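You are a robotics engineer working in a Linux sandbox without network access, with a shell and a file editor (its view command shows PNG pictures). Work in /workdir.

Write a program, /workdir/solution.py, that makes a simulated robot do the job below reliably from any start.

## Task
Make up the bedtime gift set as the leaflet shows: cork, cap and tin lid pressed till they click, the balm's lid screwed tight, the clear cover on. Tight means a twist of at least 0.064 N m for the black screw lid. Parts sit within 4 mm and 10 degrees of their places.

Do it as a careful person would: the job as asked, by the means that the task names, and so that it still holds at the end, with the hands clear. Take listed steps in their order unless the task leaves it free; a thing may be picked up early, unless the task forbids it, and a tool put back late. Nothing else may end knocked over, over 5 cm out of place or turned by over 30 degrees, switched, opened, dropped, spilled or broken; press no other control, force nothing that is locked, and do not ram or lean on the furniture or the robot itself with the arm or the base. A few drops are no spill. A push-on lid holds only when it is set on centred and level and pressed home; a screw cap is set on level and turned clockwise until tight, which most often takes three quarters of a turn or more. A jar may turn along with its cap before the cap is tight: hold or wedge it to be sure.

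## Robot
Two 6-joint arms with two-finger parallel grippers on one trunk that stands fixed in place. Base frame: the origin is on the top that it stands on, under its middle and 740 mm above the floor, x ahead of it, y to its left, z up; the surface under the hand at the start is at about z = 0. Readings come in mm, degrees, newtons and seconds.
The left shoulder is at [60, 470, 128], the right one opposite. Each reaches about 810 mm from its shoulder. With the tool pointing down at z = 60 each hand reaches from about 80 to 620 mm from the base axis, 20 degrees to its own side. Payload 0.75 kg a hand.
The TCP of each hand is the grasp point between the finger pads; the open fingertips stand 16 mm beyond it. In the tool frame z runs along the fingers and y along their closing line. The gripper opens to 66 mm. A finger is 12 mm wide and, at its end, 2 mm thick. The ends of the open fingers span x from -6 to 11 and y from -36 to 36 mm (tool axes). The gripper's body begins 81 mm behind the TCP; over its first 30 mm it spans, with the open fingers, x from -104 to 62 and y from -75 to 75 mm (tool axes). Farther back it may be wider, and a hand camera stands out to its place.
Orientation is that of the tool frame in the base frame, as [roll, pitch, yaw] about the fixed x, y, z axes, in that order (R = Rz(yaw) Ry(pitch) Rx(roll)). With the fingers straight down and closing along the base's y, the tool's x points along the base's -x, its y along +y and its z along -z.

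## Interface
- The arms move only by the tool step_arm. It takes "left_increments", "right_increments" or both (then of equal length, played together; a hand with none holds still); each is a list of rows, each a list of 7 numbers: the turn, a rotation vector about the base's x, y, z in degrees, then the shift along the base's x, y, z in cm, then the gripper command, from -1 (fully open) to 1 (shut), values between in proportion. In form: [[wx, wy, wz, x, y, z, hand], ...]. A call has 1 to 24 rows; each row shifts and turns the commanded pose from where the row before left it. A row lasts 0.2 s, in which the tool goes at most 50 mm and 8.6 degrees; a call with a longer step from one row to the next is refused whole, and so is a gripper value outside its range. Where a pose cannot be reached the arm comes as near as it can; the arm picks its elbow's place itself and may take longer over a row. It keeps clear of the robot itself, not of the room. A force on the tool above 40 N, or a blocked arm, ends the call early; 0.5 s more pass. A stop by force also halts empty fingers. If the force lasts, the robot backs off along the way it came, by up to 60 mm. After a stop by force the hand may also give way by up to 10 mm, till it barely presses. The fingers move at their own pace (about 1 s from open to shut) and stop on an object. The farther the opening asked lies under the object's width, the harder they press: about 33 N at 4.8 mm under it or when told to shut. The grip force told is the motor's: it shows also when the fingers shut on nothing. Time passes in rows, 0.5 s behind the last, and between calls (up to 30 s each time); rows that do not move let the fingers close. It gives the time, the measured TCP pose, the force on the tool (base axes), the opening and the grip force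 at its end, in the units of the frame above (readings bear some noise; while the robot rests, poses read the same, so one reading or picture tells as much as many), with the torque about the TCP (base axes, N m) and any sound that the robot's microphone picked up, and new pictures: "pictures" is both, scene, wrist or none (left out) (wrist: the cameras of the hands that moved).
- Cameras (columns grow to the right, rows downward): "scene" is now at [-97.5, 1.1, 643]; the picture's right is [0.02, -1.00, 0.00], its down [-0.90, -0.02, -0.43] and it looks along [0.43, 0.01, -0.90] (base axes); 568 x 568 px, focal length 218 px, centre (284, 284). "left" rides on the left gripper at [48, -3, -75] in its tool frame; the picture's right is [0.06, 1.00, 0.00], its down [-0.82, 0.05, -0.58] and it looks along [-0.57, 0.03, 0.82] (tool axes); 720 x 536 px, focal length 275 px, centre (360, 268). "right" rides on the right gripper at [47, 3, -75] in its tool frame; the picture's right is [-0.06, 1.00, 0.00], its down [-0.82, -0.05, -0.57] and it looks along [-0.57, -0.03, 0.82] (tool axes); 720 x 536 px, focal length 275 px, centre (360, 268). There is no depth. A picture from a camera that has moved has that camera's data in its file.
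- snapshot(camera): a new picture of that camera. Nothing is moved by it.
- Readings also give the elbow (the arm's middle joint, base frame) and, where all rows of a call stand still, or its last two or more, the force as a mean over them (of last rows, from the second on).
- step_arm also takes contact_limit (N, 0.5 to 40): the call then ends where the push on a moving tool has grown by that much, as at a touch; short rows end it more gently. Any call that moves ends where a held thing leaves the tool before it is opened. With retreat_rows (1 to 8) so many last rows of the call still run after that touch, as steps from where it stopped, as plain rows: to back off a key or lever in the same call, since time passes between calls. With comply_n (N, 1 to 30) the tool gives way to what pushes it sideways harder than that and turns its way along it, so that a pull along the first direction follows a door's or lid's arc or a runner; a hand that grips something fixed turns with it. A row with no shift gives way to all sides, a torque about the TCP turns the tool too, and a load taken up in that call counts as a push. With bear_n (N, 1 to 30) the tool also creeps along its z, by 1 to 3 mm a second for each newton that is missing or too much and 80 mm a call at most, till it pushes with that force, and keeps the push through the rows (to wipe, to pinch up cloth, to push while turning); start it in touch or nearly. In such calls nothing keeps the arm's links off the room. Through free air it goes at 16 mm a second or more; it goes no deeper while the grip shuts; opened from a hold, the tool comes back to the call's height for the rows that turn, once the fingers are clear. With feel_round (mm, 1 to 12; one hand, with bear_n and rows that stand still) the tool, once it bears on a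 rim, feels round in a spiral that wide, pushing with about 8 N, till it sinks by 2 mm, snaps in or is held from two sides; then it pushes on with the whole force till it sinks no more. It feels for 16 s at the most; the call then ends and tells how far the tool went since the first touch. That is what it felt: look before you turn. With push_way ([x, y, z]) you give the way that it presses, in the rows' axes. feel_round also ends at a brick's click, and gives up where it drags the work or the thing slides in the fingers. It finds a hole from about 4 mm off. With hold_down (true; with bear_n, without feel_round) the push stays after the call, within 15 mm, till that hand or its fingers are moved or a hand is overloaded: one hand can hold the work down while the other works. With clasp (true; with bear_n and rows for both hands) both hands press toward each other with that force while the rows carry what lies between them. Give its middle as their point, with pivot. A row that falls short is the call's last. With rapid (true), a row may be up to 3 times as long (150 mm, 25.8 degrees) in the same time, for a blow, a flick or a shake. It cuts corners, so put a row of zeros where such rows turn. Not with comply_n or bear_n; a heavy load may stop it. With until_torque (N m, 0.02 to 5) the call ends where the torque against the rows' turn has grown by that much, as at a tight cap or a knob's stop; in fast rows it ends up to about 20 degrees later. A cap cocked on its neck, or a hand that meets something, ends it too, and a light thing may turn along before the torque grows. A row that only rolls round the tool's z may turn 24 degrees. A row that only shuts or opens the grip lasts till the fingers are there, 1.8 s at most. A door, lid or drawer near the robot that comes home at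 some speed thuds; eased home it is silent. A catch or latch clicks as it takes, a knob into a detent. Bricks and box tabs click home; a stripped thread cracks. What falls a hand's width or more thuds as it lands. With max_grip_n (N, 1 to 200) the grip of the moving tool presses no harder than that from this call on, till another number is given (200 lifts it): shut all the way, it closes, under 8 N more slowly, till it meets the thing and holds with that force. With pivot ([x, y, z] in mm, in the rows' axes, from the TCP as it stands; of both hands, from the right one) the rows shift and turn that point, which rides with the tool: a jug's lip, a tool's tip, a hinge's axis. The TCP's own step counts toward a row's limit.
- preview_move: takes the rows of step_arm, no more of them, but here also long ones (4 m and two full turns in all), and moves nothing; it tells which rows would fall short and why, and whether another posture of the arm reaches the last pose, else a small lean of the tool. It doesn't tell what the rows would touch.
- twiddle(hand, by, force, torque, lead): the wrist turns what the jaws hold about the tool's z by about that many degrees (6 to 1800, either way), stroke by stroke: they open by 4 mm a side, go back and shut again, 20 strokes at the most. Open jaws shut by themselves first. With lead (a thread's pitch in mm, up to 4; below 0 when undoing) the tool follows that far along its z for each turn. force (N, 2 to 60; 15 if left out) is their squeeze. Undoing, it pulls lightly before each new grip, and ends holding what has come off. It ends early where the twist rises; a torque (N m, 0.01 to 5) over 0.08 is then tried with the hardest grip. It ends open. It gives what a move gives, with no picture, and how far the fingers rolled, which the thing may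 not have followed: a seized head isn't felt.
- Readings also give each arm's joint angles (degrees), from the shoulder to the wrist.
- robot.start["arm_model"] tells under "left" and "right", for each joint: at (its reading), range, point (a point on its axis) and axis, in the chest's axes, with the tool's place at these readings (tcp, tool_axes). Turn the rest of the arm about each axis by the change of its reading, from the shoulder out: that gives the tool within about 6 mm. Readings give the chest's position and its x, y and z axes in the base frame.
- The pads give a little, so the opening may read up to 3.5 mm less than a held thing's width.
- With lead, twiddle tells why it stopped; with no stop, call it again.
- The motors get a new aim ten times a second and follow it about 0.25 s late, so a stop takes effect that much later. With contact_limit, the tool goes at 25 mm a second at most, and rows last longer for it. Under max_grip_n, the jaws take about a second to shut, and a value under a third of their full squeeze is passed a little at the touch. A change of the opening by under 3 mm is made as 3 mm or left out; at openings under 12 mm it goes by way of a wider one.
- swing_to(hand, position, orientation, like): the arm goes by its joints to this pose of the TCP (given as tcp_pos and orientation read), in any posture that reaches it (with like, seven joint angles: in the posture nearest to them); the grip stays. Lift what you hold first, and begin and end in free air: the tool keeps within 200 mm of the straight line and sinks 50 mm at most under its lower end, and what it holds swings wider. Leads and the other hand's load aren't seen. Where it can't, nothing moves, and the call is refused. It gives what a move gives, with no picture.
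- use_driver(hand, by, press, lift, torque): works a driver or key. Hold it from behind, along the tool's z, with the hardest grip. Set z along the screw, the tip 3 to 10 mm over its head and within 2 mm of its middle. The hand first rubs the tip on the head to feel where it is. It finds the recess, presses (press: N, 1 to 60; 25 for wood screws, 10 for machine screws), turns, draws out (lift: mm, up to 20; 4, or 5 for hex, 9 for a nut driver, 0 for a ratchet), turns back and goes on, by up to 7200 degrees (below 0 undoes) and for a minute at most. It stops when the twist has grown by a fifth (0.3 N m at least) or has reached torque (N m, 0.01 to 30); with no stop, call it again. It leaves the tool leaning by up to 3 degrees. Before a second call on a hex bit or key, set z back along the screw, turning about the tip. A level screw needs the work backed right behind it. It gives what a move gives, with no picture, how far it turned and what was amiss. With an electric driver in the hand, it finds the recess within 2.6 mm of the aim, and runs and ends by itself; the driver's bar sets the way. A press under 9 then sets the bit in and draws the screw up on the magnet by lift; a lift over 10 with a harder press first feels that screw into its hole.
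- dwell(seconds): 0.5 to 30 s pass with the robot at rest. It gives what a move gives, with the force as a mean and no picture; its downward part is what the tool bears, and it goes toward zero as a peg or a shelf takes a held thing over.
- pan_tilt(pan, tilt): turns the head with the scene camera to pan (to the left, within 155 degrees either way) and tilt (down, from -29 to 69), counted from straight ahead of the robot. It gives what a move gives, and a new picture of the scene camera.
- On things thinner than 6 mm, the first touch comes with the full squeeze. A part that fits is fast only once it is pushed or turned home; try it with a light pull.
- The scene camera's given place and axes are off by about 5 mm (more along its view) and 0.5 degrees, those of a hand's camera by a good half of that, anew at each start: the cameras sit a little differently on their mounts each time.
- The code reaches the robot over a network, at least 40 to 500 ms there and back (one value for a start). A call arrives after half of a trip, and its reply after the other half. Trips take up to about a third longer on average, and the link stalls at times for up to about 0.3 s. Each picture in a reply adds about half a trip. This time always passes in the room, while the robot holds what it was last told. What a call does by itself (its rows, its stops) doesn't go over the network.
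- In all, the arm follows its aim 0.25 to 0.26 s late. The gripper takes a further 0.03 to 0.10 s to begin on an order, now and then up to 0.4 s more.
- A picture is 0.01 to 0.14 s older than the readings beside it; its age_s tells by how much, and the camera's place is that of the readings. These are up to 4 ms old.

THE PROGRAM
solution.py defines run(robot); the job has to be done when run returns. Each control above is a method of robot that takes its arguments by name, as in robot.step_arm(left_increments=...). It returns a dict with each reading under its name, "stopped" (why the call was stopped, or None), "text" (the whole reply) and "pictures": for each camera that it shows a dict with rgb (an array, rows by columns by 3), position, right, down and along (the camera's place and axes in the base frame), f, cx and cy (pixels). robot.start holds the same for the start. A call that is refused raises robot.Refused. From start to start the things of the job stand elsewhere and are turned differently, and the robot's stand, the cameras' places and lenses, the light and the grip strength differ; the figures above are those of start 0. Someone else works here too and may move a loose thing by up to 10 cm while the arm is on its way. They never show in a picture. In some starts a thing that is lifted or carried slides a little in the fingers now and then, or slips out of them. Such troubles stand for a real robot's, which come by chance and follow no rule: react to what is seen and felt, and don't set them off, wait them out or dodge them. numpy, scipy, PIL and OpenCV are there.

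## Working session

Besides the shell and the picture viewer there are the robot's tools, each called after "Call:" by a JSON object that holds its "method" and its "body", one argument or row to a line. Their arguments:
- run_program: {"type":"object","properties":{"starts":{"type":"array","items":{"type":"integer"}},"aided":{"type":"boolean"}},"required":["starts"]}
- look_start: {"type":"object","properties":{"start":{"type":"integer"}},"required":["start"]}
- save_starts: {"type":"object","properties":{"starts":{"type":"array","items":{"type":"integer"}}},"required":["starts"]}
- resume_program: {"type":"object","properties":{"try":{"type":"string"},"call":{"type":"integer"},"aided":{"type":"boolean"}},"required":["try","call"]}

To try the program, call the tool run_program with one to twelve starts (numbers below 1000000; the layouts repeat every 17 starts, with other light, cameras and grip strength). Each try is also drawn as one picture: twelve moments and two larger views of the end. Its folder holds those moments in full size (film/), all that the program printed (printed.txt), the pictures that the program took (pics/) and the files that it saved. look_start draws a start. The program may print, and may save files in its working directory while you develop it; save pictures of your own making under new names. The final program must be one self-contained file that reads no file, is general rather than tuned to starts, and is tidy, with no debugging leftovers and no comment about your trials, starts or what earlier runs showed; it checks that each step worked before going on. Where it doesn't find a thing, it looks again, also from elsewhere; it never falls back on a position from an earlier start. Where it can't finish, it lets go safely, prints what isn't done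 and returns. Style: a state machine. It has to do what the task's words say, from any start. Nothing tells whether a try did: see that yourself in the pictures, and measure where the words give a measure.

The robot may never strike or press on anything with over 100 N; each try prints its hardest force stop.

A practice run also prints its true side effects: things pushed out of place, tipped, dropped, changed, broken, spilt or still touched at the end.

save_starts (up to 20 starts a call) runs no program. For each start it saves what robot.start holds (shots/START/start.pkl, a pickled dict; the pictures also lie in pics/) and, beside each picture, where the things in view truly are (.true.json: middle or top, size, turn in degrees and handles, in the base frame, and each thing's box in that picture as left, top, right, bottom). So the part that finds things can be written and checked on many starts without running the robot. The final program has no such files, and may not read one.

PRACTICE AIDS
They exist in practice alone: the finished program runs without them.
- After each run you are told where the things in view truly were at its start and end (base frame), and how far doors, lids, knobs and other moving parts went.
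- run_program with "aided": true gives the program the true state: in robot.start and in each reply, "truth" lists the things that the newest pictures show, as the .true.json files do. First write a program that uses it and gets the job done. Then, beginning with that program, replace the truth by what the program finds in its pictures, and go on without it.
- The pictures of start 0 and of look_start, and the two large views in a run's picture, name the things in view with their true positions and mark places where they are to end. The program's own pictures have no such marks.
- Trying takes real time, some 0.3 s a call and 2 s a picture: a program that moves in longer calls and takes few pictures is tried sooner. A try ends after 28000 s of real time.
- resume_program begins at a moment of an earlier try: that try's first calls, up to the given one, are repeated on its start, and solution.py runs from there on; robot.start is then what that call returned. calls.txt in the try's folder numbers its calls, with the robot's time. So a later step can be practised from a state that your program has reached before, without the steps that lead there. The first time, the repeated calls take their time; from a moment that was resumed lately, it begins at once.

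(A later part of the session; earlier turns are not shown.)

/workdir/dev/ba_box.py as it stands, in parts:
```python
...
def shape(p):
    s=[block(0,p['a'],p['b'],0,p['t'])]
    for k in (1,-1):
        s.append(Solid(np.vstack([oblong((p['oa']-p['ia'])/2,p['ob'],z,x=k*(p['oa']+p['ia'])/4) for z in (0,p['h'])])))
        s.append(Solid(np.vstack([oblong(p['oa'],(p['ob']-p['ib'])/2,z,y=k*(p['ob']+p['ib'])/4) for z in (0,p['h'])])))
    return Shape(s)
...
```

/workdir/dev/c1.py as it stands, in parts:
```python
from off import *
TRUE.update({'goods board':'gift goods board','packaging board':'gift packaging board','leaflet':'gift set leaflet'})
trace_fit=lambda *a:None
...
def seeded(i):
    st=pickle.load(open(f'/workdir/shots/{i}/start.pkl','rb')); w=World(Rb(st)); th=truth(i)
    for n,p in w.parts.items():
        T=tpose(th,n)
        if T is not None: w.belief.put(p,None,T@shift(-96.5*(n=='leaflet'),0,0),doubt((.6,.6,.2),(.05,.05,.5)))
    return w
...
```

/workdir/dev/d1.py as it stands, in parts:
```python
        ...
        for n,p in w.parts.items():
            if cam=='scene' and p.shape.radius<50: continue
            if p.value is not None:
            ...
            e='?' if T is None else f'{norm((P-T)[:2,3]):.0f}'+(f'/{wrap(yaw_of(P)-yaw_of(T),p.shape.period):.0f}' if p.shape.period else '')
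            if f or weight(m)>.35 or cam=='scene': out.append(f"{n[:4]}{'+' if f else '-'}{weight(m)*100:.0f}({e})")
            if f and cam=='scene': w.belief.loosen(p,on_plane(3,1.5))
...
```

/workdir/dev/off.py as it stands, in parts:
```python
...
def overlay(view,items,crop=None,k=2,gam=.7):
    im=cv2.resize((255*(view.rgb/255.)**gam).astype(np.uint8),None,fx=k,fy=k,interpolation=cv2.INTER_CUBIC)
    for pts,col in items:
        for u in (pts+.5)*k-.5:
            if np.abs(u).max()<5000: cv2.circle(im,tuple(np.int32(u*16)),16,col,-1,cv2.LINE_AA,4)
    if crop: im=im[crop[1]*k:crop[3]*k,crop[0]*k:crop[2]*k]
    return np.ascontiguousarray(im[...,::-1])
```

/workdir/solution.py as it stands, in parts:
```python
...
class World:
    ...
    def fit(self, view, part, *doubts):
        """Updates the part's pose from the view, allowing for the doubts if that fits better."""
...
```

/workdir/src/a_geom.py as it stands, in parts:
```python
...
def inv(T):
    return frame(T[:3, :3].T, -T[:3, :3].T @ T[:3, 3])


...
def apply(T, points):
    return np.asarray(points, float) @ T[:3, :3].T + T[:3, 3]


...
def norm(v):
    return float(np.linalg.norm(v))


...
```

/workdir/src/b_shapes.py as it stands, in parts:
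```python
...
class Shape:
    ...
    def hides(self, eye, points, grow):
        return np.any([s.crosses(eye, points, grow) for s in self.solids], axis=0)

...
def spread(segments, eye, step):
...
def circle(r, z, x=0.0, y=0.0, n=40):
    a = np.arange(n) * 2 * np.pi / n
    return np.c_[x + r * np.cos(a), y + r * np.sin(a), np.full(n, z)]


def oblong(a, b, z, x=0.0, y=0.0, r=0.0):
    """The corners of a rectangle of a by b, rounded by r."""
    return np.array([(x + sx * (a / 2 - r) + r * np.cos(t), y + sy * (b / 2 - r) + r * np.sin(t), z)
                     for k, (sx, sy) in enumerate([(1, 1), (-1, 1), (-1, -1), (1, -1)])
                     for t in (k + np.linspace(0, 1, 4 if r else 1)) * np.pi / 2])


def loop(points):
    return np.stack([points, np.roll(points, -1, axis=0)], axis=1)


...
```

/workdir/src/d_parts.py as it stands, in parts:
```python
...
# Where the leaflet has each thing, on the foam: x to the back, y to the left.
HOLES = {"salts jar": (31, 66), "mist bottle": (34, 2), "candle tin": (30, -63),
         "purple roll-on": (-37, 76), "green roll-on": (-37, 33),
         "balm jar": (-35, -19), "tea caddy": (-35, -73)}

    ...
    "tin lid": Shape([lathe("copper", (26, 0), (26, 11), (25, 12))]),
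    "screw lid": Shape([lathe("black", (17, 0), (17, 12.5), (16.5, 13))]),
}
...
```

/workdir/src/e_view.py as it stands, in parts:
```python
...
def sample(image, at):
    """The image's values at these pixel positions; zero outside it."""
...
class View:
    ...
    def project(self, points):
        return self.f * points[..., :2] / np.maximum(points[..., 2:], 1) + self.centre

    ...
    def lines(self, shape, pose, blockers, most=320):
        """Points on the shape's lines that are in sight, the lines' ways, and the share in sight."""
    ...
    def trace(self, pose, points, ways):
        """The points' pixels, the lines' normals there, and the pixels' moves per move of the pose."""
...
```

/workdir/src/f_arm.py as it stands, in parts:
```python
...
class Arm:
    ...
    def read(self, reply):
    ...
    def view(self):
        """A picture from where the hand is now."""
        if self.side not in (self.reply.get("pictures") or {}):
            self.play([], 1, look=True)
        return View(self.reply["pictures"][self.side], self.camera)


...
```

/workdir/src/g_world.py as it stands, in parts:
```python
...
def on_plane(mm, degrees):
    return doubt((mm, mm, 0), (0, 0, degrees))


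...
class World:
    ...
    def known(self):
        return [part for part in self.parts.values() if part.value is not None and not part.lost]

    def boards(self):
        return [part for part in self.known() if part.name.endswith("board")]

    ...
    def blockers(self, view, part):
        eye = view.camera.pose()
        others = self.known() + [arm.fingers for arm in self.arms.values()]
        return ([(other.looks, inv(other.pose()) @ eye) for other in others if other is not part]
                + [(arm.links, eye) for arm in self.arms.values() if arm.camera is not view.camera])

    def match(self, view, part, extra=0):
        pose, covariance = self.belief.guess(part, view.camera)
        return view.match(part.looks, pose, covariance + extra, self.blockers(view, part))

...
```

View /workdir/tmp/a.png

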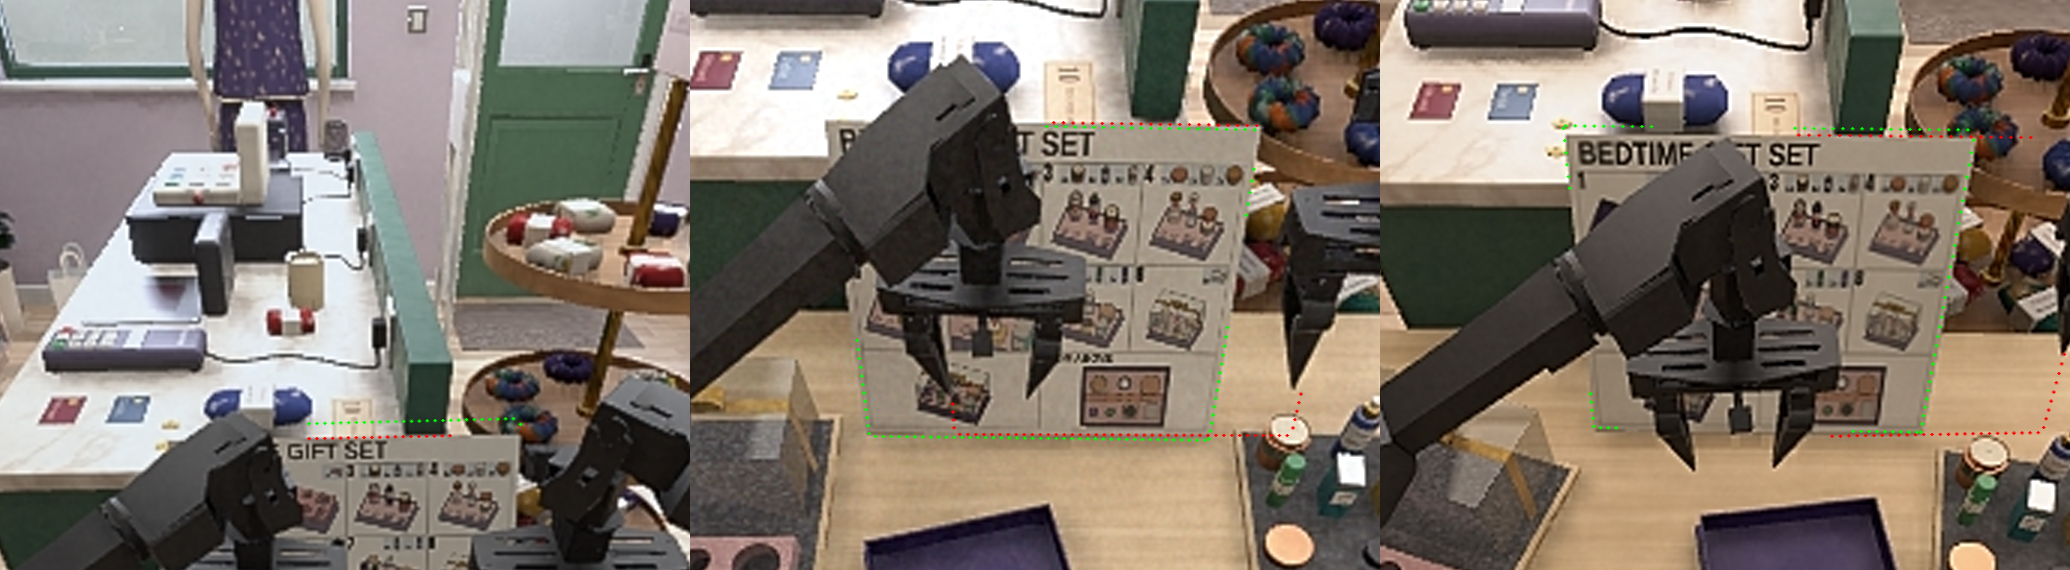

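```bash
cd /workdir/dev && sed -i "s/            if cam=='scene' and p.shape.radius<50: continue/            if cam=='scene' and p.shape.radius<50 or n=='leaflet' or (n=='cover' and cam=='scene'): continue/; s/or cam=='scene': out.append/: out.append/" d1.py && (python3 d1.py scene,right,left 0 1 2 3 4 5 6 7 8 & python3 d1.py scene,right,left 9 10 11 12 13 14 15 16; wait) | sed -E 's/\|scene.*\|right/|/; s/ (box|pack|good|foam):N//g'
```

```text
0 | box:Tr good:T mist+57(7) gree+81(5) salt+87(3) tea +62(6/0) cand+76(8) balm+89(5/0) spra-43(392) cork-43(545) tin +76(3) scre-42(157) |left box:Tr pack:T good:T foam:T spra-43(494) cork+53(502) scre-48(546) t15
9 | box:Tr good:T mist+64(5) gree+63(365) purp+81(12) salt+92(18) tea +62(15/5) cand+73(15) balm+91(12/4) tin +75(10) scre+79(6) |left box:Tr pack:T good:T foam:T spra+53(343) cork-49(484) t15
1 | box:Tr pack:T good:T mist-36(16) gree+83(3) purp+77(6) salt-46(166) tea +68(6/1) cand+78(11) balm+81(5/1) spra+91(6) cork+79(11) tin -43(312) scre+78(5) |left box:Tr pack:T foam:T cove+65(9/1) salt-36(522) t16
10 | box:Tr good:T mist+61(8) gree+70(8) purp+72(7) salt-44(155) tea +79(13/-1) cand+78(13) balm+88(6/-0) spra-50(347) cork+56(471) tin +95(6) scre+68(5) |left box:Tr pack:T good:T foam:T salt-39(483) spra-47(667) t15
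11 | box:Tr good:T mist+57(4) gree+85(4) purp+75(3) salt-47(165) tea +64(8/1) cand+76(5) balm+86(2/1) spra+54(347) cork+92(5) tin +96(2) scre+81(2) |left box:Tr pack:T good:T foam:T salt-39(493) t16
2 | box:Tr pack:T good:T mist+53(11) gree+77(8) purp+76(8) salt-42(297) tea +66(254/9) cand+73(14) balm+81(8/-0) spra-38(507) cork+88(9) tin +96(9) scre+78(9) |left box:Tr pack:T good:T foam:T salt-42(366) spra+56(556) t18
3 | box:Tr good:T mist+58(4) gree+69(3) purp+68(3) salt+89(2) tea +67(3/-1) cand+73(7) balm+94(2/-2) spra-42(429) cork-46(532) tin +73(6) scre+81(5) |left box:Tr pack:T good:T foam:T spra-44(541) cork+56(428) t15
12 | box:Tr pack:T good:T cove-43(730/-5) gree+78(8) purp+75(5) salt+71(5) tea +65(21/-0) cand+75(20) balm+83(8/-1) spra+89(9) cork+87(6) tin +91(12) scre+54(492) |left box:Tr pack:T good:T foam:T cove-43(12/-2) t17
13 | box:Tr pack:T good:T gree+71(8) purp+76(4) salt-43(173) tea +52(83/57) cand+64(147) balm+71(9/1) spra+96(10) cork+78(8) tin -45(413) scre+70(6) |left box:Tr pack:T good:T foam:T salt-42(499) tin +58(507) t18
4 | box:Tr pack:T good:T cove-42(758/-5) gree+73(2) purp+79(7) salt-45(169) tea -47(314/22) cand+74(9) balm+70(2/0) spra+93(1) cork+84(4) tin +91(5) scre+79(4) |left box:Tr pack:T good:T foam:T salt-38(477) tea -39(328/-3) t19
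14 | box:Tr good:T mist+56(8) gree+55(8) purp+62(6) salt+70(11) tea +85(14/-1) cand+70(18) balm+70(9/-3) spra+94(7) cork+78(5) tin +93(12) scre+70(7) |lefto pack:T t17
5 | box:Tr good:T mist+55(4) gree+63(4) purp+69(4) salt+87(4) tea +83(10/1) cand+76(8) balm+89(3/0) spra-46(521) tin +91(3) scre+76(3) |left box:Tr pack:T good:T foam:T cove+68(8/1) spra+50(602) cork-46(632) t19
15 | box:Tr pack:T good:T mist+52(7) gree+83(5) purp+64(8) salt-42(160) tea +77(17/0) cand+75(12) balm+81(6/0) spra-46(529) cork+89(9) tin +96(7) scre+67(9) |lefto pack:T spra+51(970) t18
6 | box:Tr pack:T good:T mist+53(4) gree+83(3) purp+72(9) salt-45(167) tea +72(5/0) cand+71(3) balm+75(7/-1) spra+90(6) cork+84(7) tin +96(4) scre+68(6) |left box:Tr pack:T good:T foam:T cove+50(4/-1) salt-44(496) t19
16 | box:Tr good:T mist+61(3) gree+84(4) purp+72(1) salt-42(169) tea +73(8/1) cand+78(8) balm+85(4/1) spra-36(535) tin +96(3) scre+78(2) |left box:Tr pack:T good:T foam:T salt-40(521) spra-49(487) cork-45(506) t19
7 | box:Tr pack:T good:T mist+56(6) gree+82(3) purp+72(3) salt+79(2) tea +56(10/1) cand+76(10) balm+85(4/0) cork+82(4) tin +95(5) scre+76(4) |lefto pack:T t22
8 | box:Tr good:T mist+57(11) gree+72(324) purp+82(12) salt+90(15) tea +61(7/-3) cand+68(10) balm+89(7/-2) tin +80(3) scre+80(3) |left box:Tr pack:T foam:T cove+52(11/-1) spra-49(621) cork+50(656) t18
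```

```bash
cd /workdir/dev && cat > d2.py <<'E'
from d1 import *
ims=[]
for i in (0,2,7,14):
    w=seeded(i); a=w.arms['right']; v=a.view(); w.fit(v,a.fingers); w.fit(v,w.parts['box']); row=[]
    for n in ('goods board','tin lid','balm jar'):
        if w.parts[n].value is not None: w.fit(v,w.parts[n])
    for n in ('mist bottle','tea caddy','candle tin','green roll-on','screw lid'):
        p=w.parts[n]; m=w.match(v,p,on_plane(2,2)); u=v.project(apply(m.pose,v.lines(p.shape,m.pose,w.blockers(v,p))[0])); c=np.int32(np.clip(u.mean(0),35,(685,500)))
        im=overlay(v,[(u,(255,0,0))],(c[0]-35,c[1]-35,c[0]+35,c[1]+35),5,.8); cv2.putText(im,f'{m.support:.2f} {m.seen:.2f}',(3,15),0,.5,(0,255,255)); row.append(im)
    ims.append(np.hstack(row))
cv2.imwrite('/workdir/tmp/a.png',np.vstack(ims[:3])); print('ok')
E
sed -i 's/-96.5/-20.5/' c1.py; python3 d2.py
```

```text
ok
```

View /workdir/tmp/a.png

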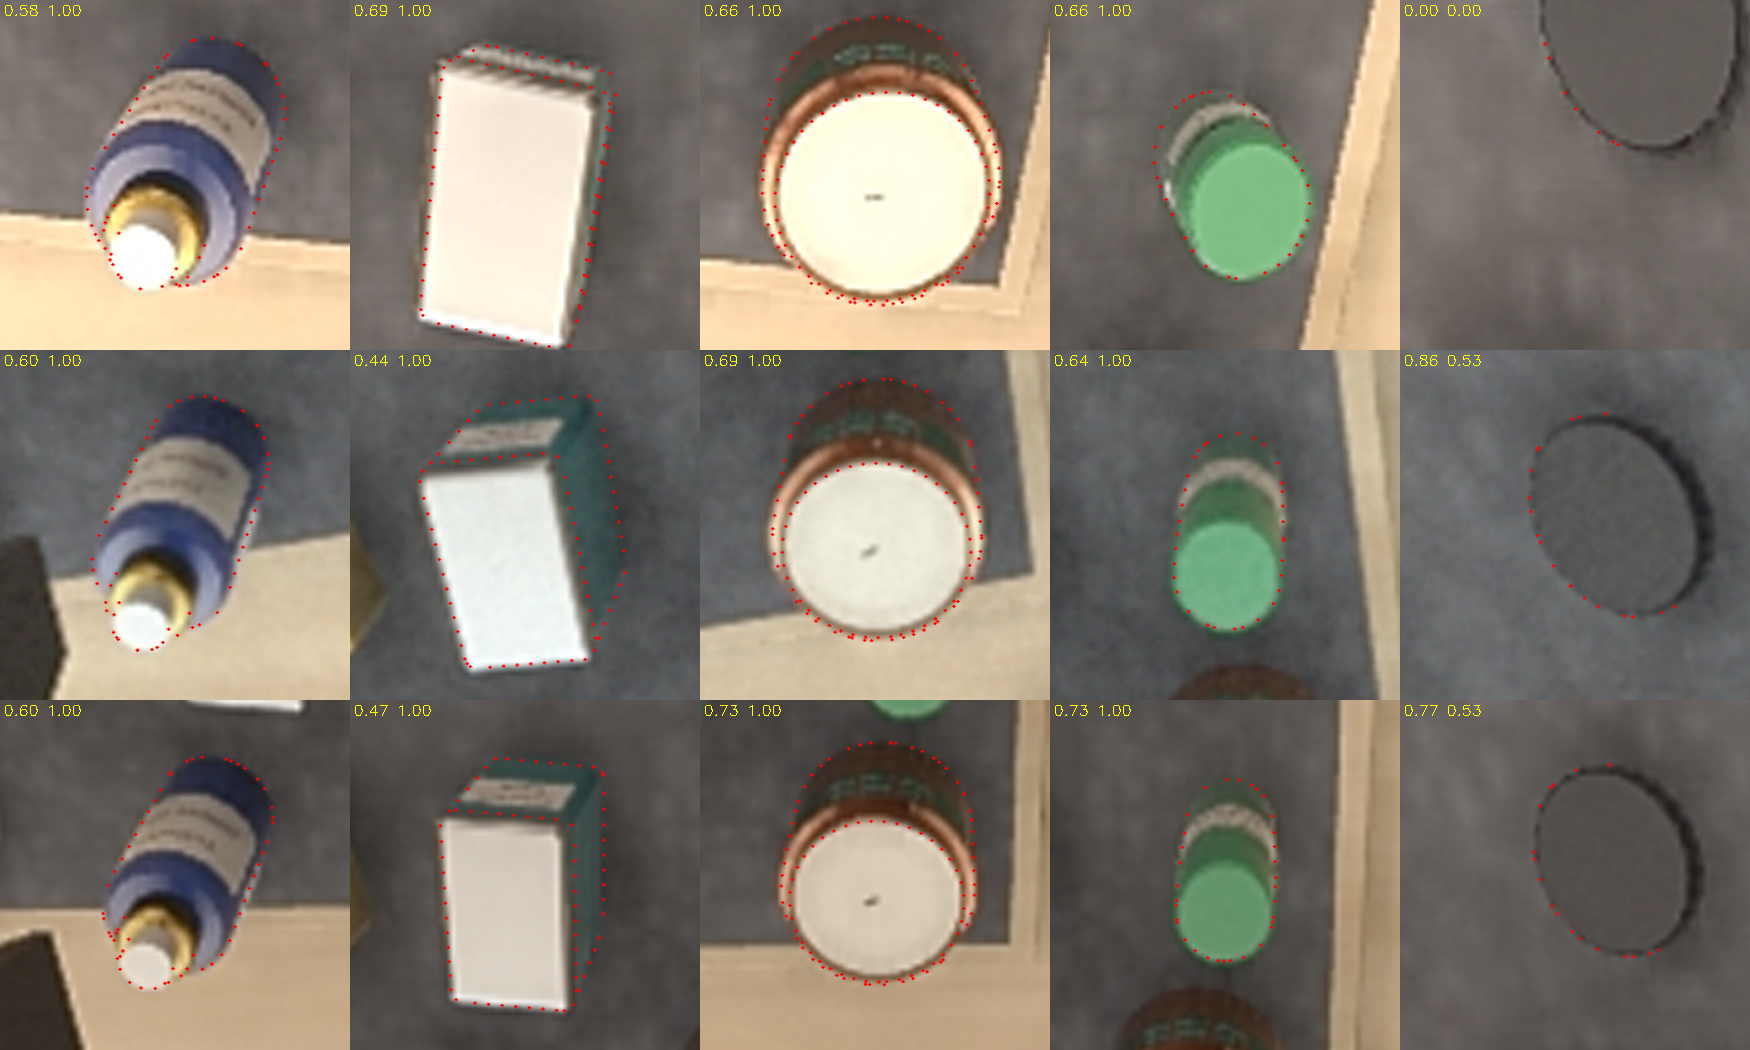

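```bash
cd /workdir && python3 - <<'E'
p='src/g_world.py'; s=open(p).read()
s=s.replace('''        others = self.known() + [arm.fingers for arm in self.arms.values()]
''','''        others = [other for other in self.known() if other not in self.boards()]
        others += [arm.fingers for arm in self.arms.values()]
'''); open(p,'w').write(s)
E
cd dev && cat > d3.py <<'E'
from d1 import *
SC={'mist bottle':[('noz',np.arange(4,7.6,.25),lambda r:loop(circle(r,90))),('col',np.arange(7,11,.25),lambda r:loop(circle(r,82.3))),('band',np.arange(6,66,1.5),lambda z:loop(circle(16.2,z)))],
'green roll-on':[('top',np.arange(8,12,.25),lambda r:loop(circle(r,70))),('band',np.arange(3,60,1.5),lambda z:loop(circle(11.2,z)))],
'purple roll-on':[('top',np.arange(8,12,.25),lambda r:loop(circle(r,70))),('band',np.arange(3,60,1.5),lambda z:loop(circle(11.2,z)))],
'tea caddy':[('a',np.arange(34,44,.5),lambda a:loop(oblong(a,20,60))[[1,3]]),('b',np.arange(22,32,.5),lambda b:loop(oblong(30,b,60))[[0,2]]),('band',np.arange(3,60,1.5),lambda z:loop(oblong(40.3,28.3,z)))],
'candle tin':[('top',np.arange(20,25,.25),lambda r:loop(circle(r,48)))],
'screw lid':[('top',np.arange(15,19,.25),lambda r:loop(circle(r,13)))],
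'spray cap':[('top',np.arange(10,14,.25),lambda r:loop(circle(r,25)))],
'cork':[('top',np.arange(15,20,.25),lambda r:loop(circle(r,20.5)))],
'salts jar':[('top',np.arange(12,21,.25),lambda r:loop(circle(r,64))),('band',np.arange(3,56,1.5),lambda z:loop(circle(21.2,z)))]}
R={}
for i in range(17):
    w=seeded(i); a=w.arms['right']; v=a.view(); w.fit(v,a.fingers); w.fit(v,w.parts['box'])
    for n in ('goods board','tin lid','balm jar'):
        if w.parts[n].value is not None: w.fit(v,w.parts[n])
    for n,L in SC.items():
        p=w.parts[n]
        if p.value is None: continue
        m=w.match(v,p)
        if m.seen<.9: continue
        eye=inv(m.pose)[:3,3]
        for tag,xs,f in L:
            row=[]
            for x in xs:
                P,W=spread(f(x),eye,1/v.f); k=~p.shape.hides(eye,P,-.2) if tag=='band' else np.ones(len(P),bool)
                if k.sum()<5: row.append(np.nan); continue
                u,nn,_=v.trace(m.pose,P[k],W[k]); row.append(np.linalg.norm(sample(v.image,u+.4*nn)-sample(v.image,u-.4*nn),axis=1).mean())
            R.setdefault((n,tag),[]).append(row)
for (n,tag),rows in R.items():
    xs=[x for t,x,f in SC[n] if t==tag][0]; y=np.nanmean(rows,0)
    pk=[(round(xs[k]+.5*(xs[1]-xs[0])*(y[k-1]-y[k+1])/(y[k-1]-2*y[k]+y[k+1]),1),int(y[k])) for k in range(1,len(y)-1) if y[k]>y[k-1] and y[k]>=y[k+1]]
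    print(n,tag,len(rows),pk)
E
python3 d3.py 2>&1 | grep -v Warn | sed 's/np.float64//g'
```

```text
mist bottle noz 12 [((6.2), 47)]
mist bottle col 12 [((9.1), 30)]
mist bottle band 12 [((27.8), 37), ((35.7), 16), ((41.8), 18), ((49.1), 14), ((54.6), 15), ((61.4), 41)]
green roll-on top 17 [((10.2), 35)]
green roll-on band 17 [((26.6), 30), ((43.1), 26)]
tea caddy a 15 [((38.6), 86)]
tea caddy b 15 [((25.8), 74)]
tea caddy band 15 [((5.9), 8), ((23.6), 17), ((32.2), 11), ((45.6), 20)]
candle tin top 14 [((22.3), 51)]
salts jar top 7 [((14.1), 78), ((18.1), 44)]
salts jar band 7 [((28.1), 18), ((36.1), 15), ((49.6), 28)]
purple roll-on top 16 [((10.2), 35)]
purple roll-on band 16 [((27.5), 29), ((42.7), 30)]
screw lid top 16 [((16.5), 11)]
spray cap top 7 [((12.5), 78)]
cork top 8 [((18.0), 24)]
```

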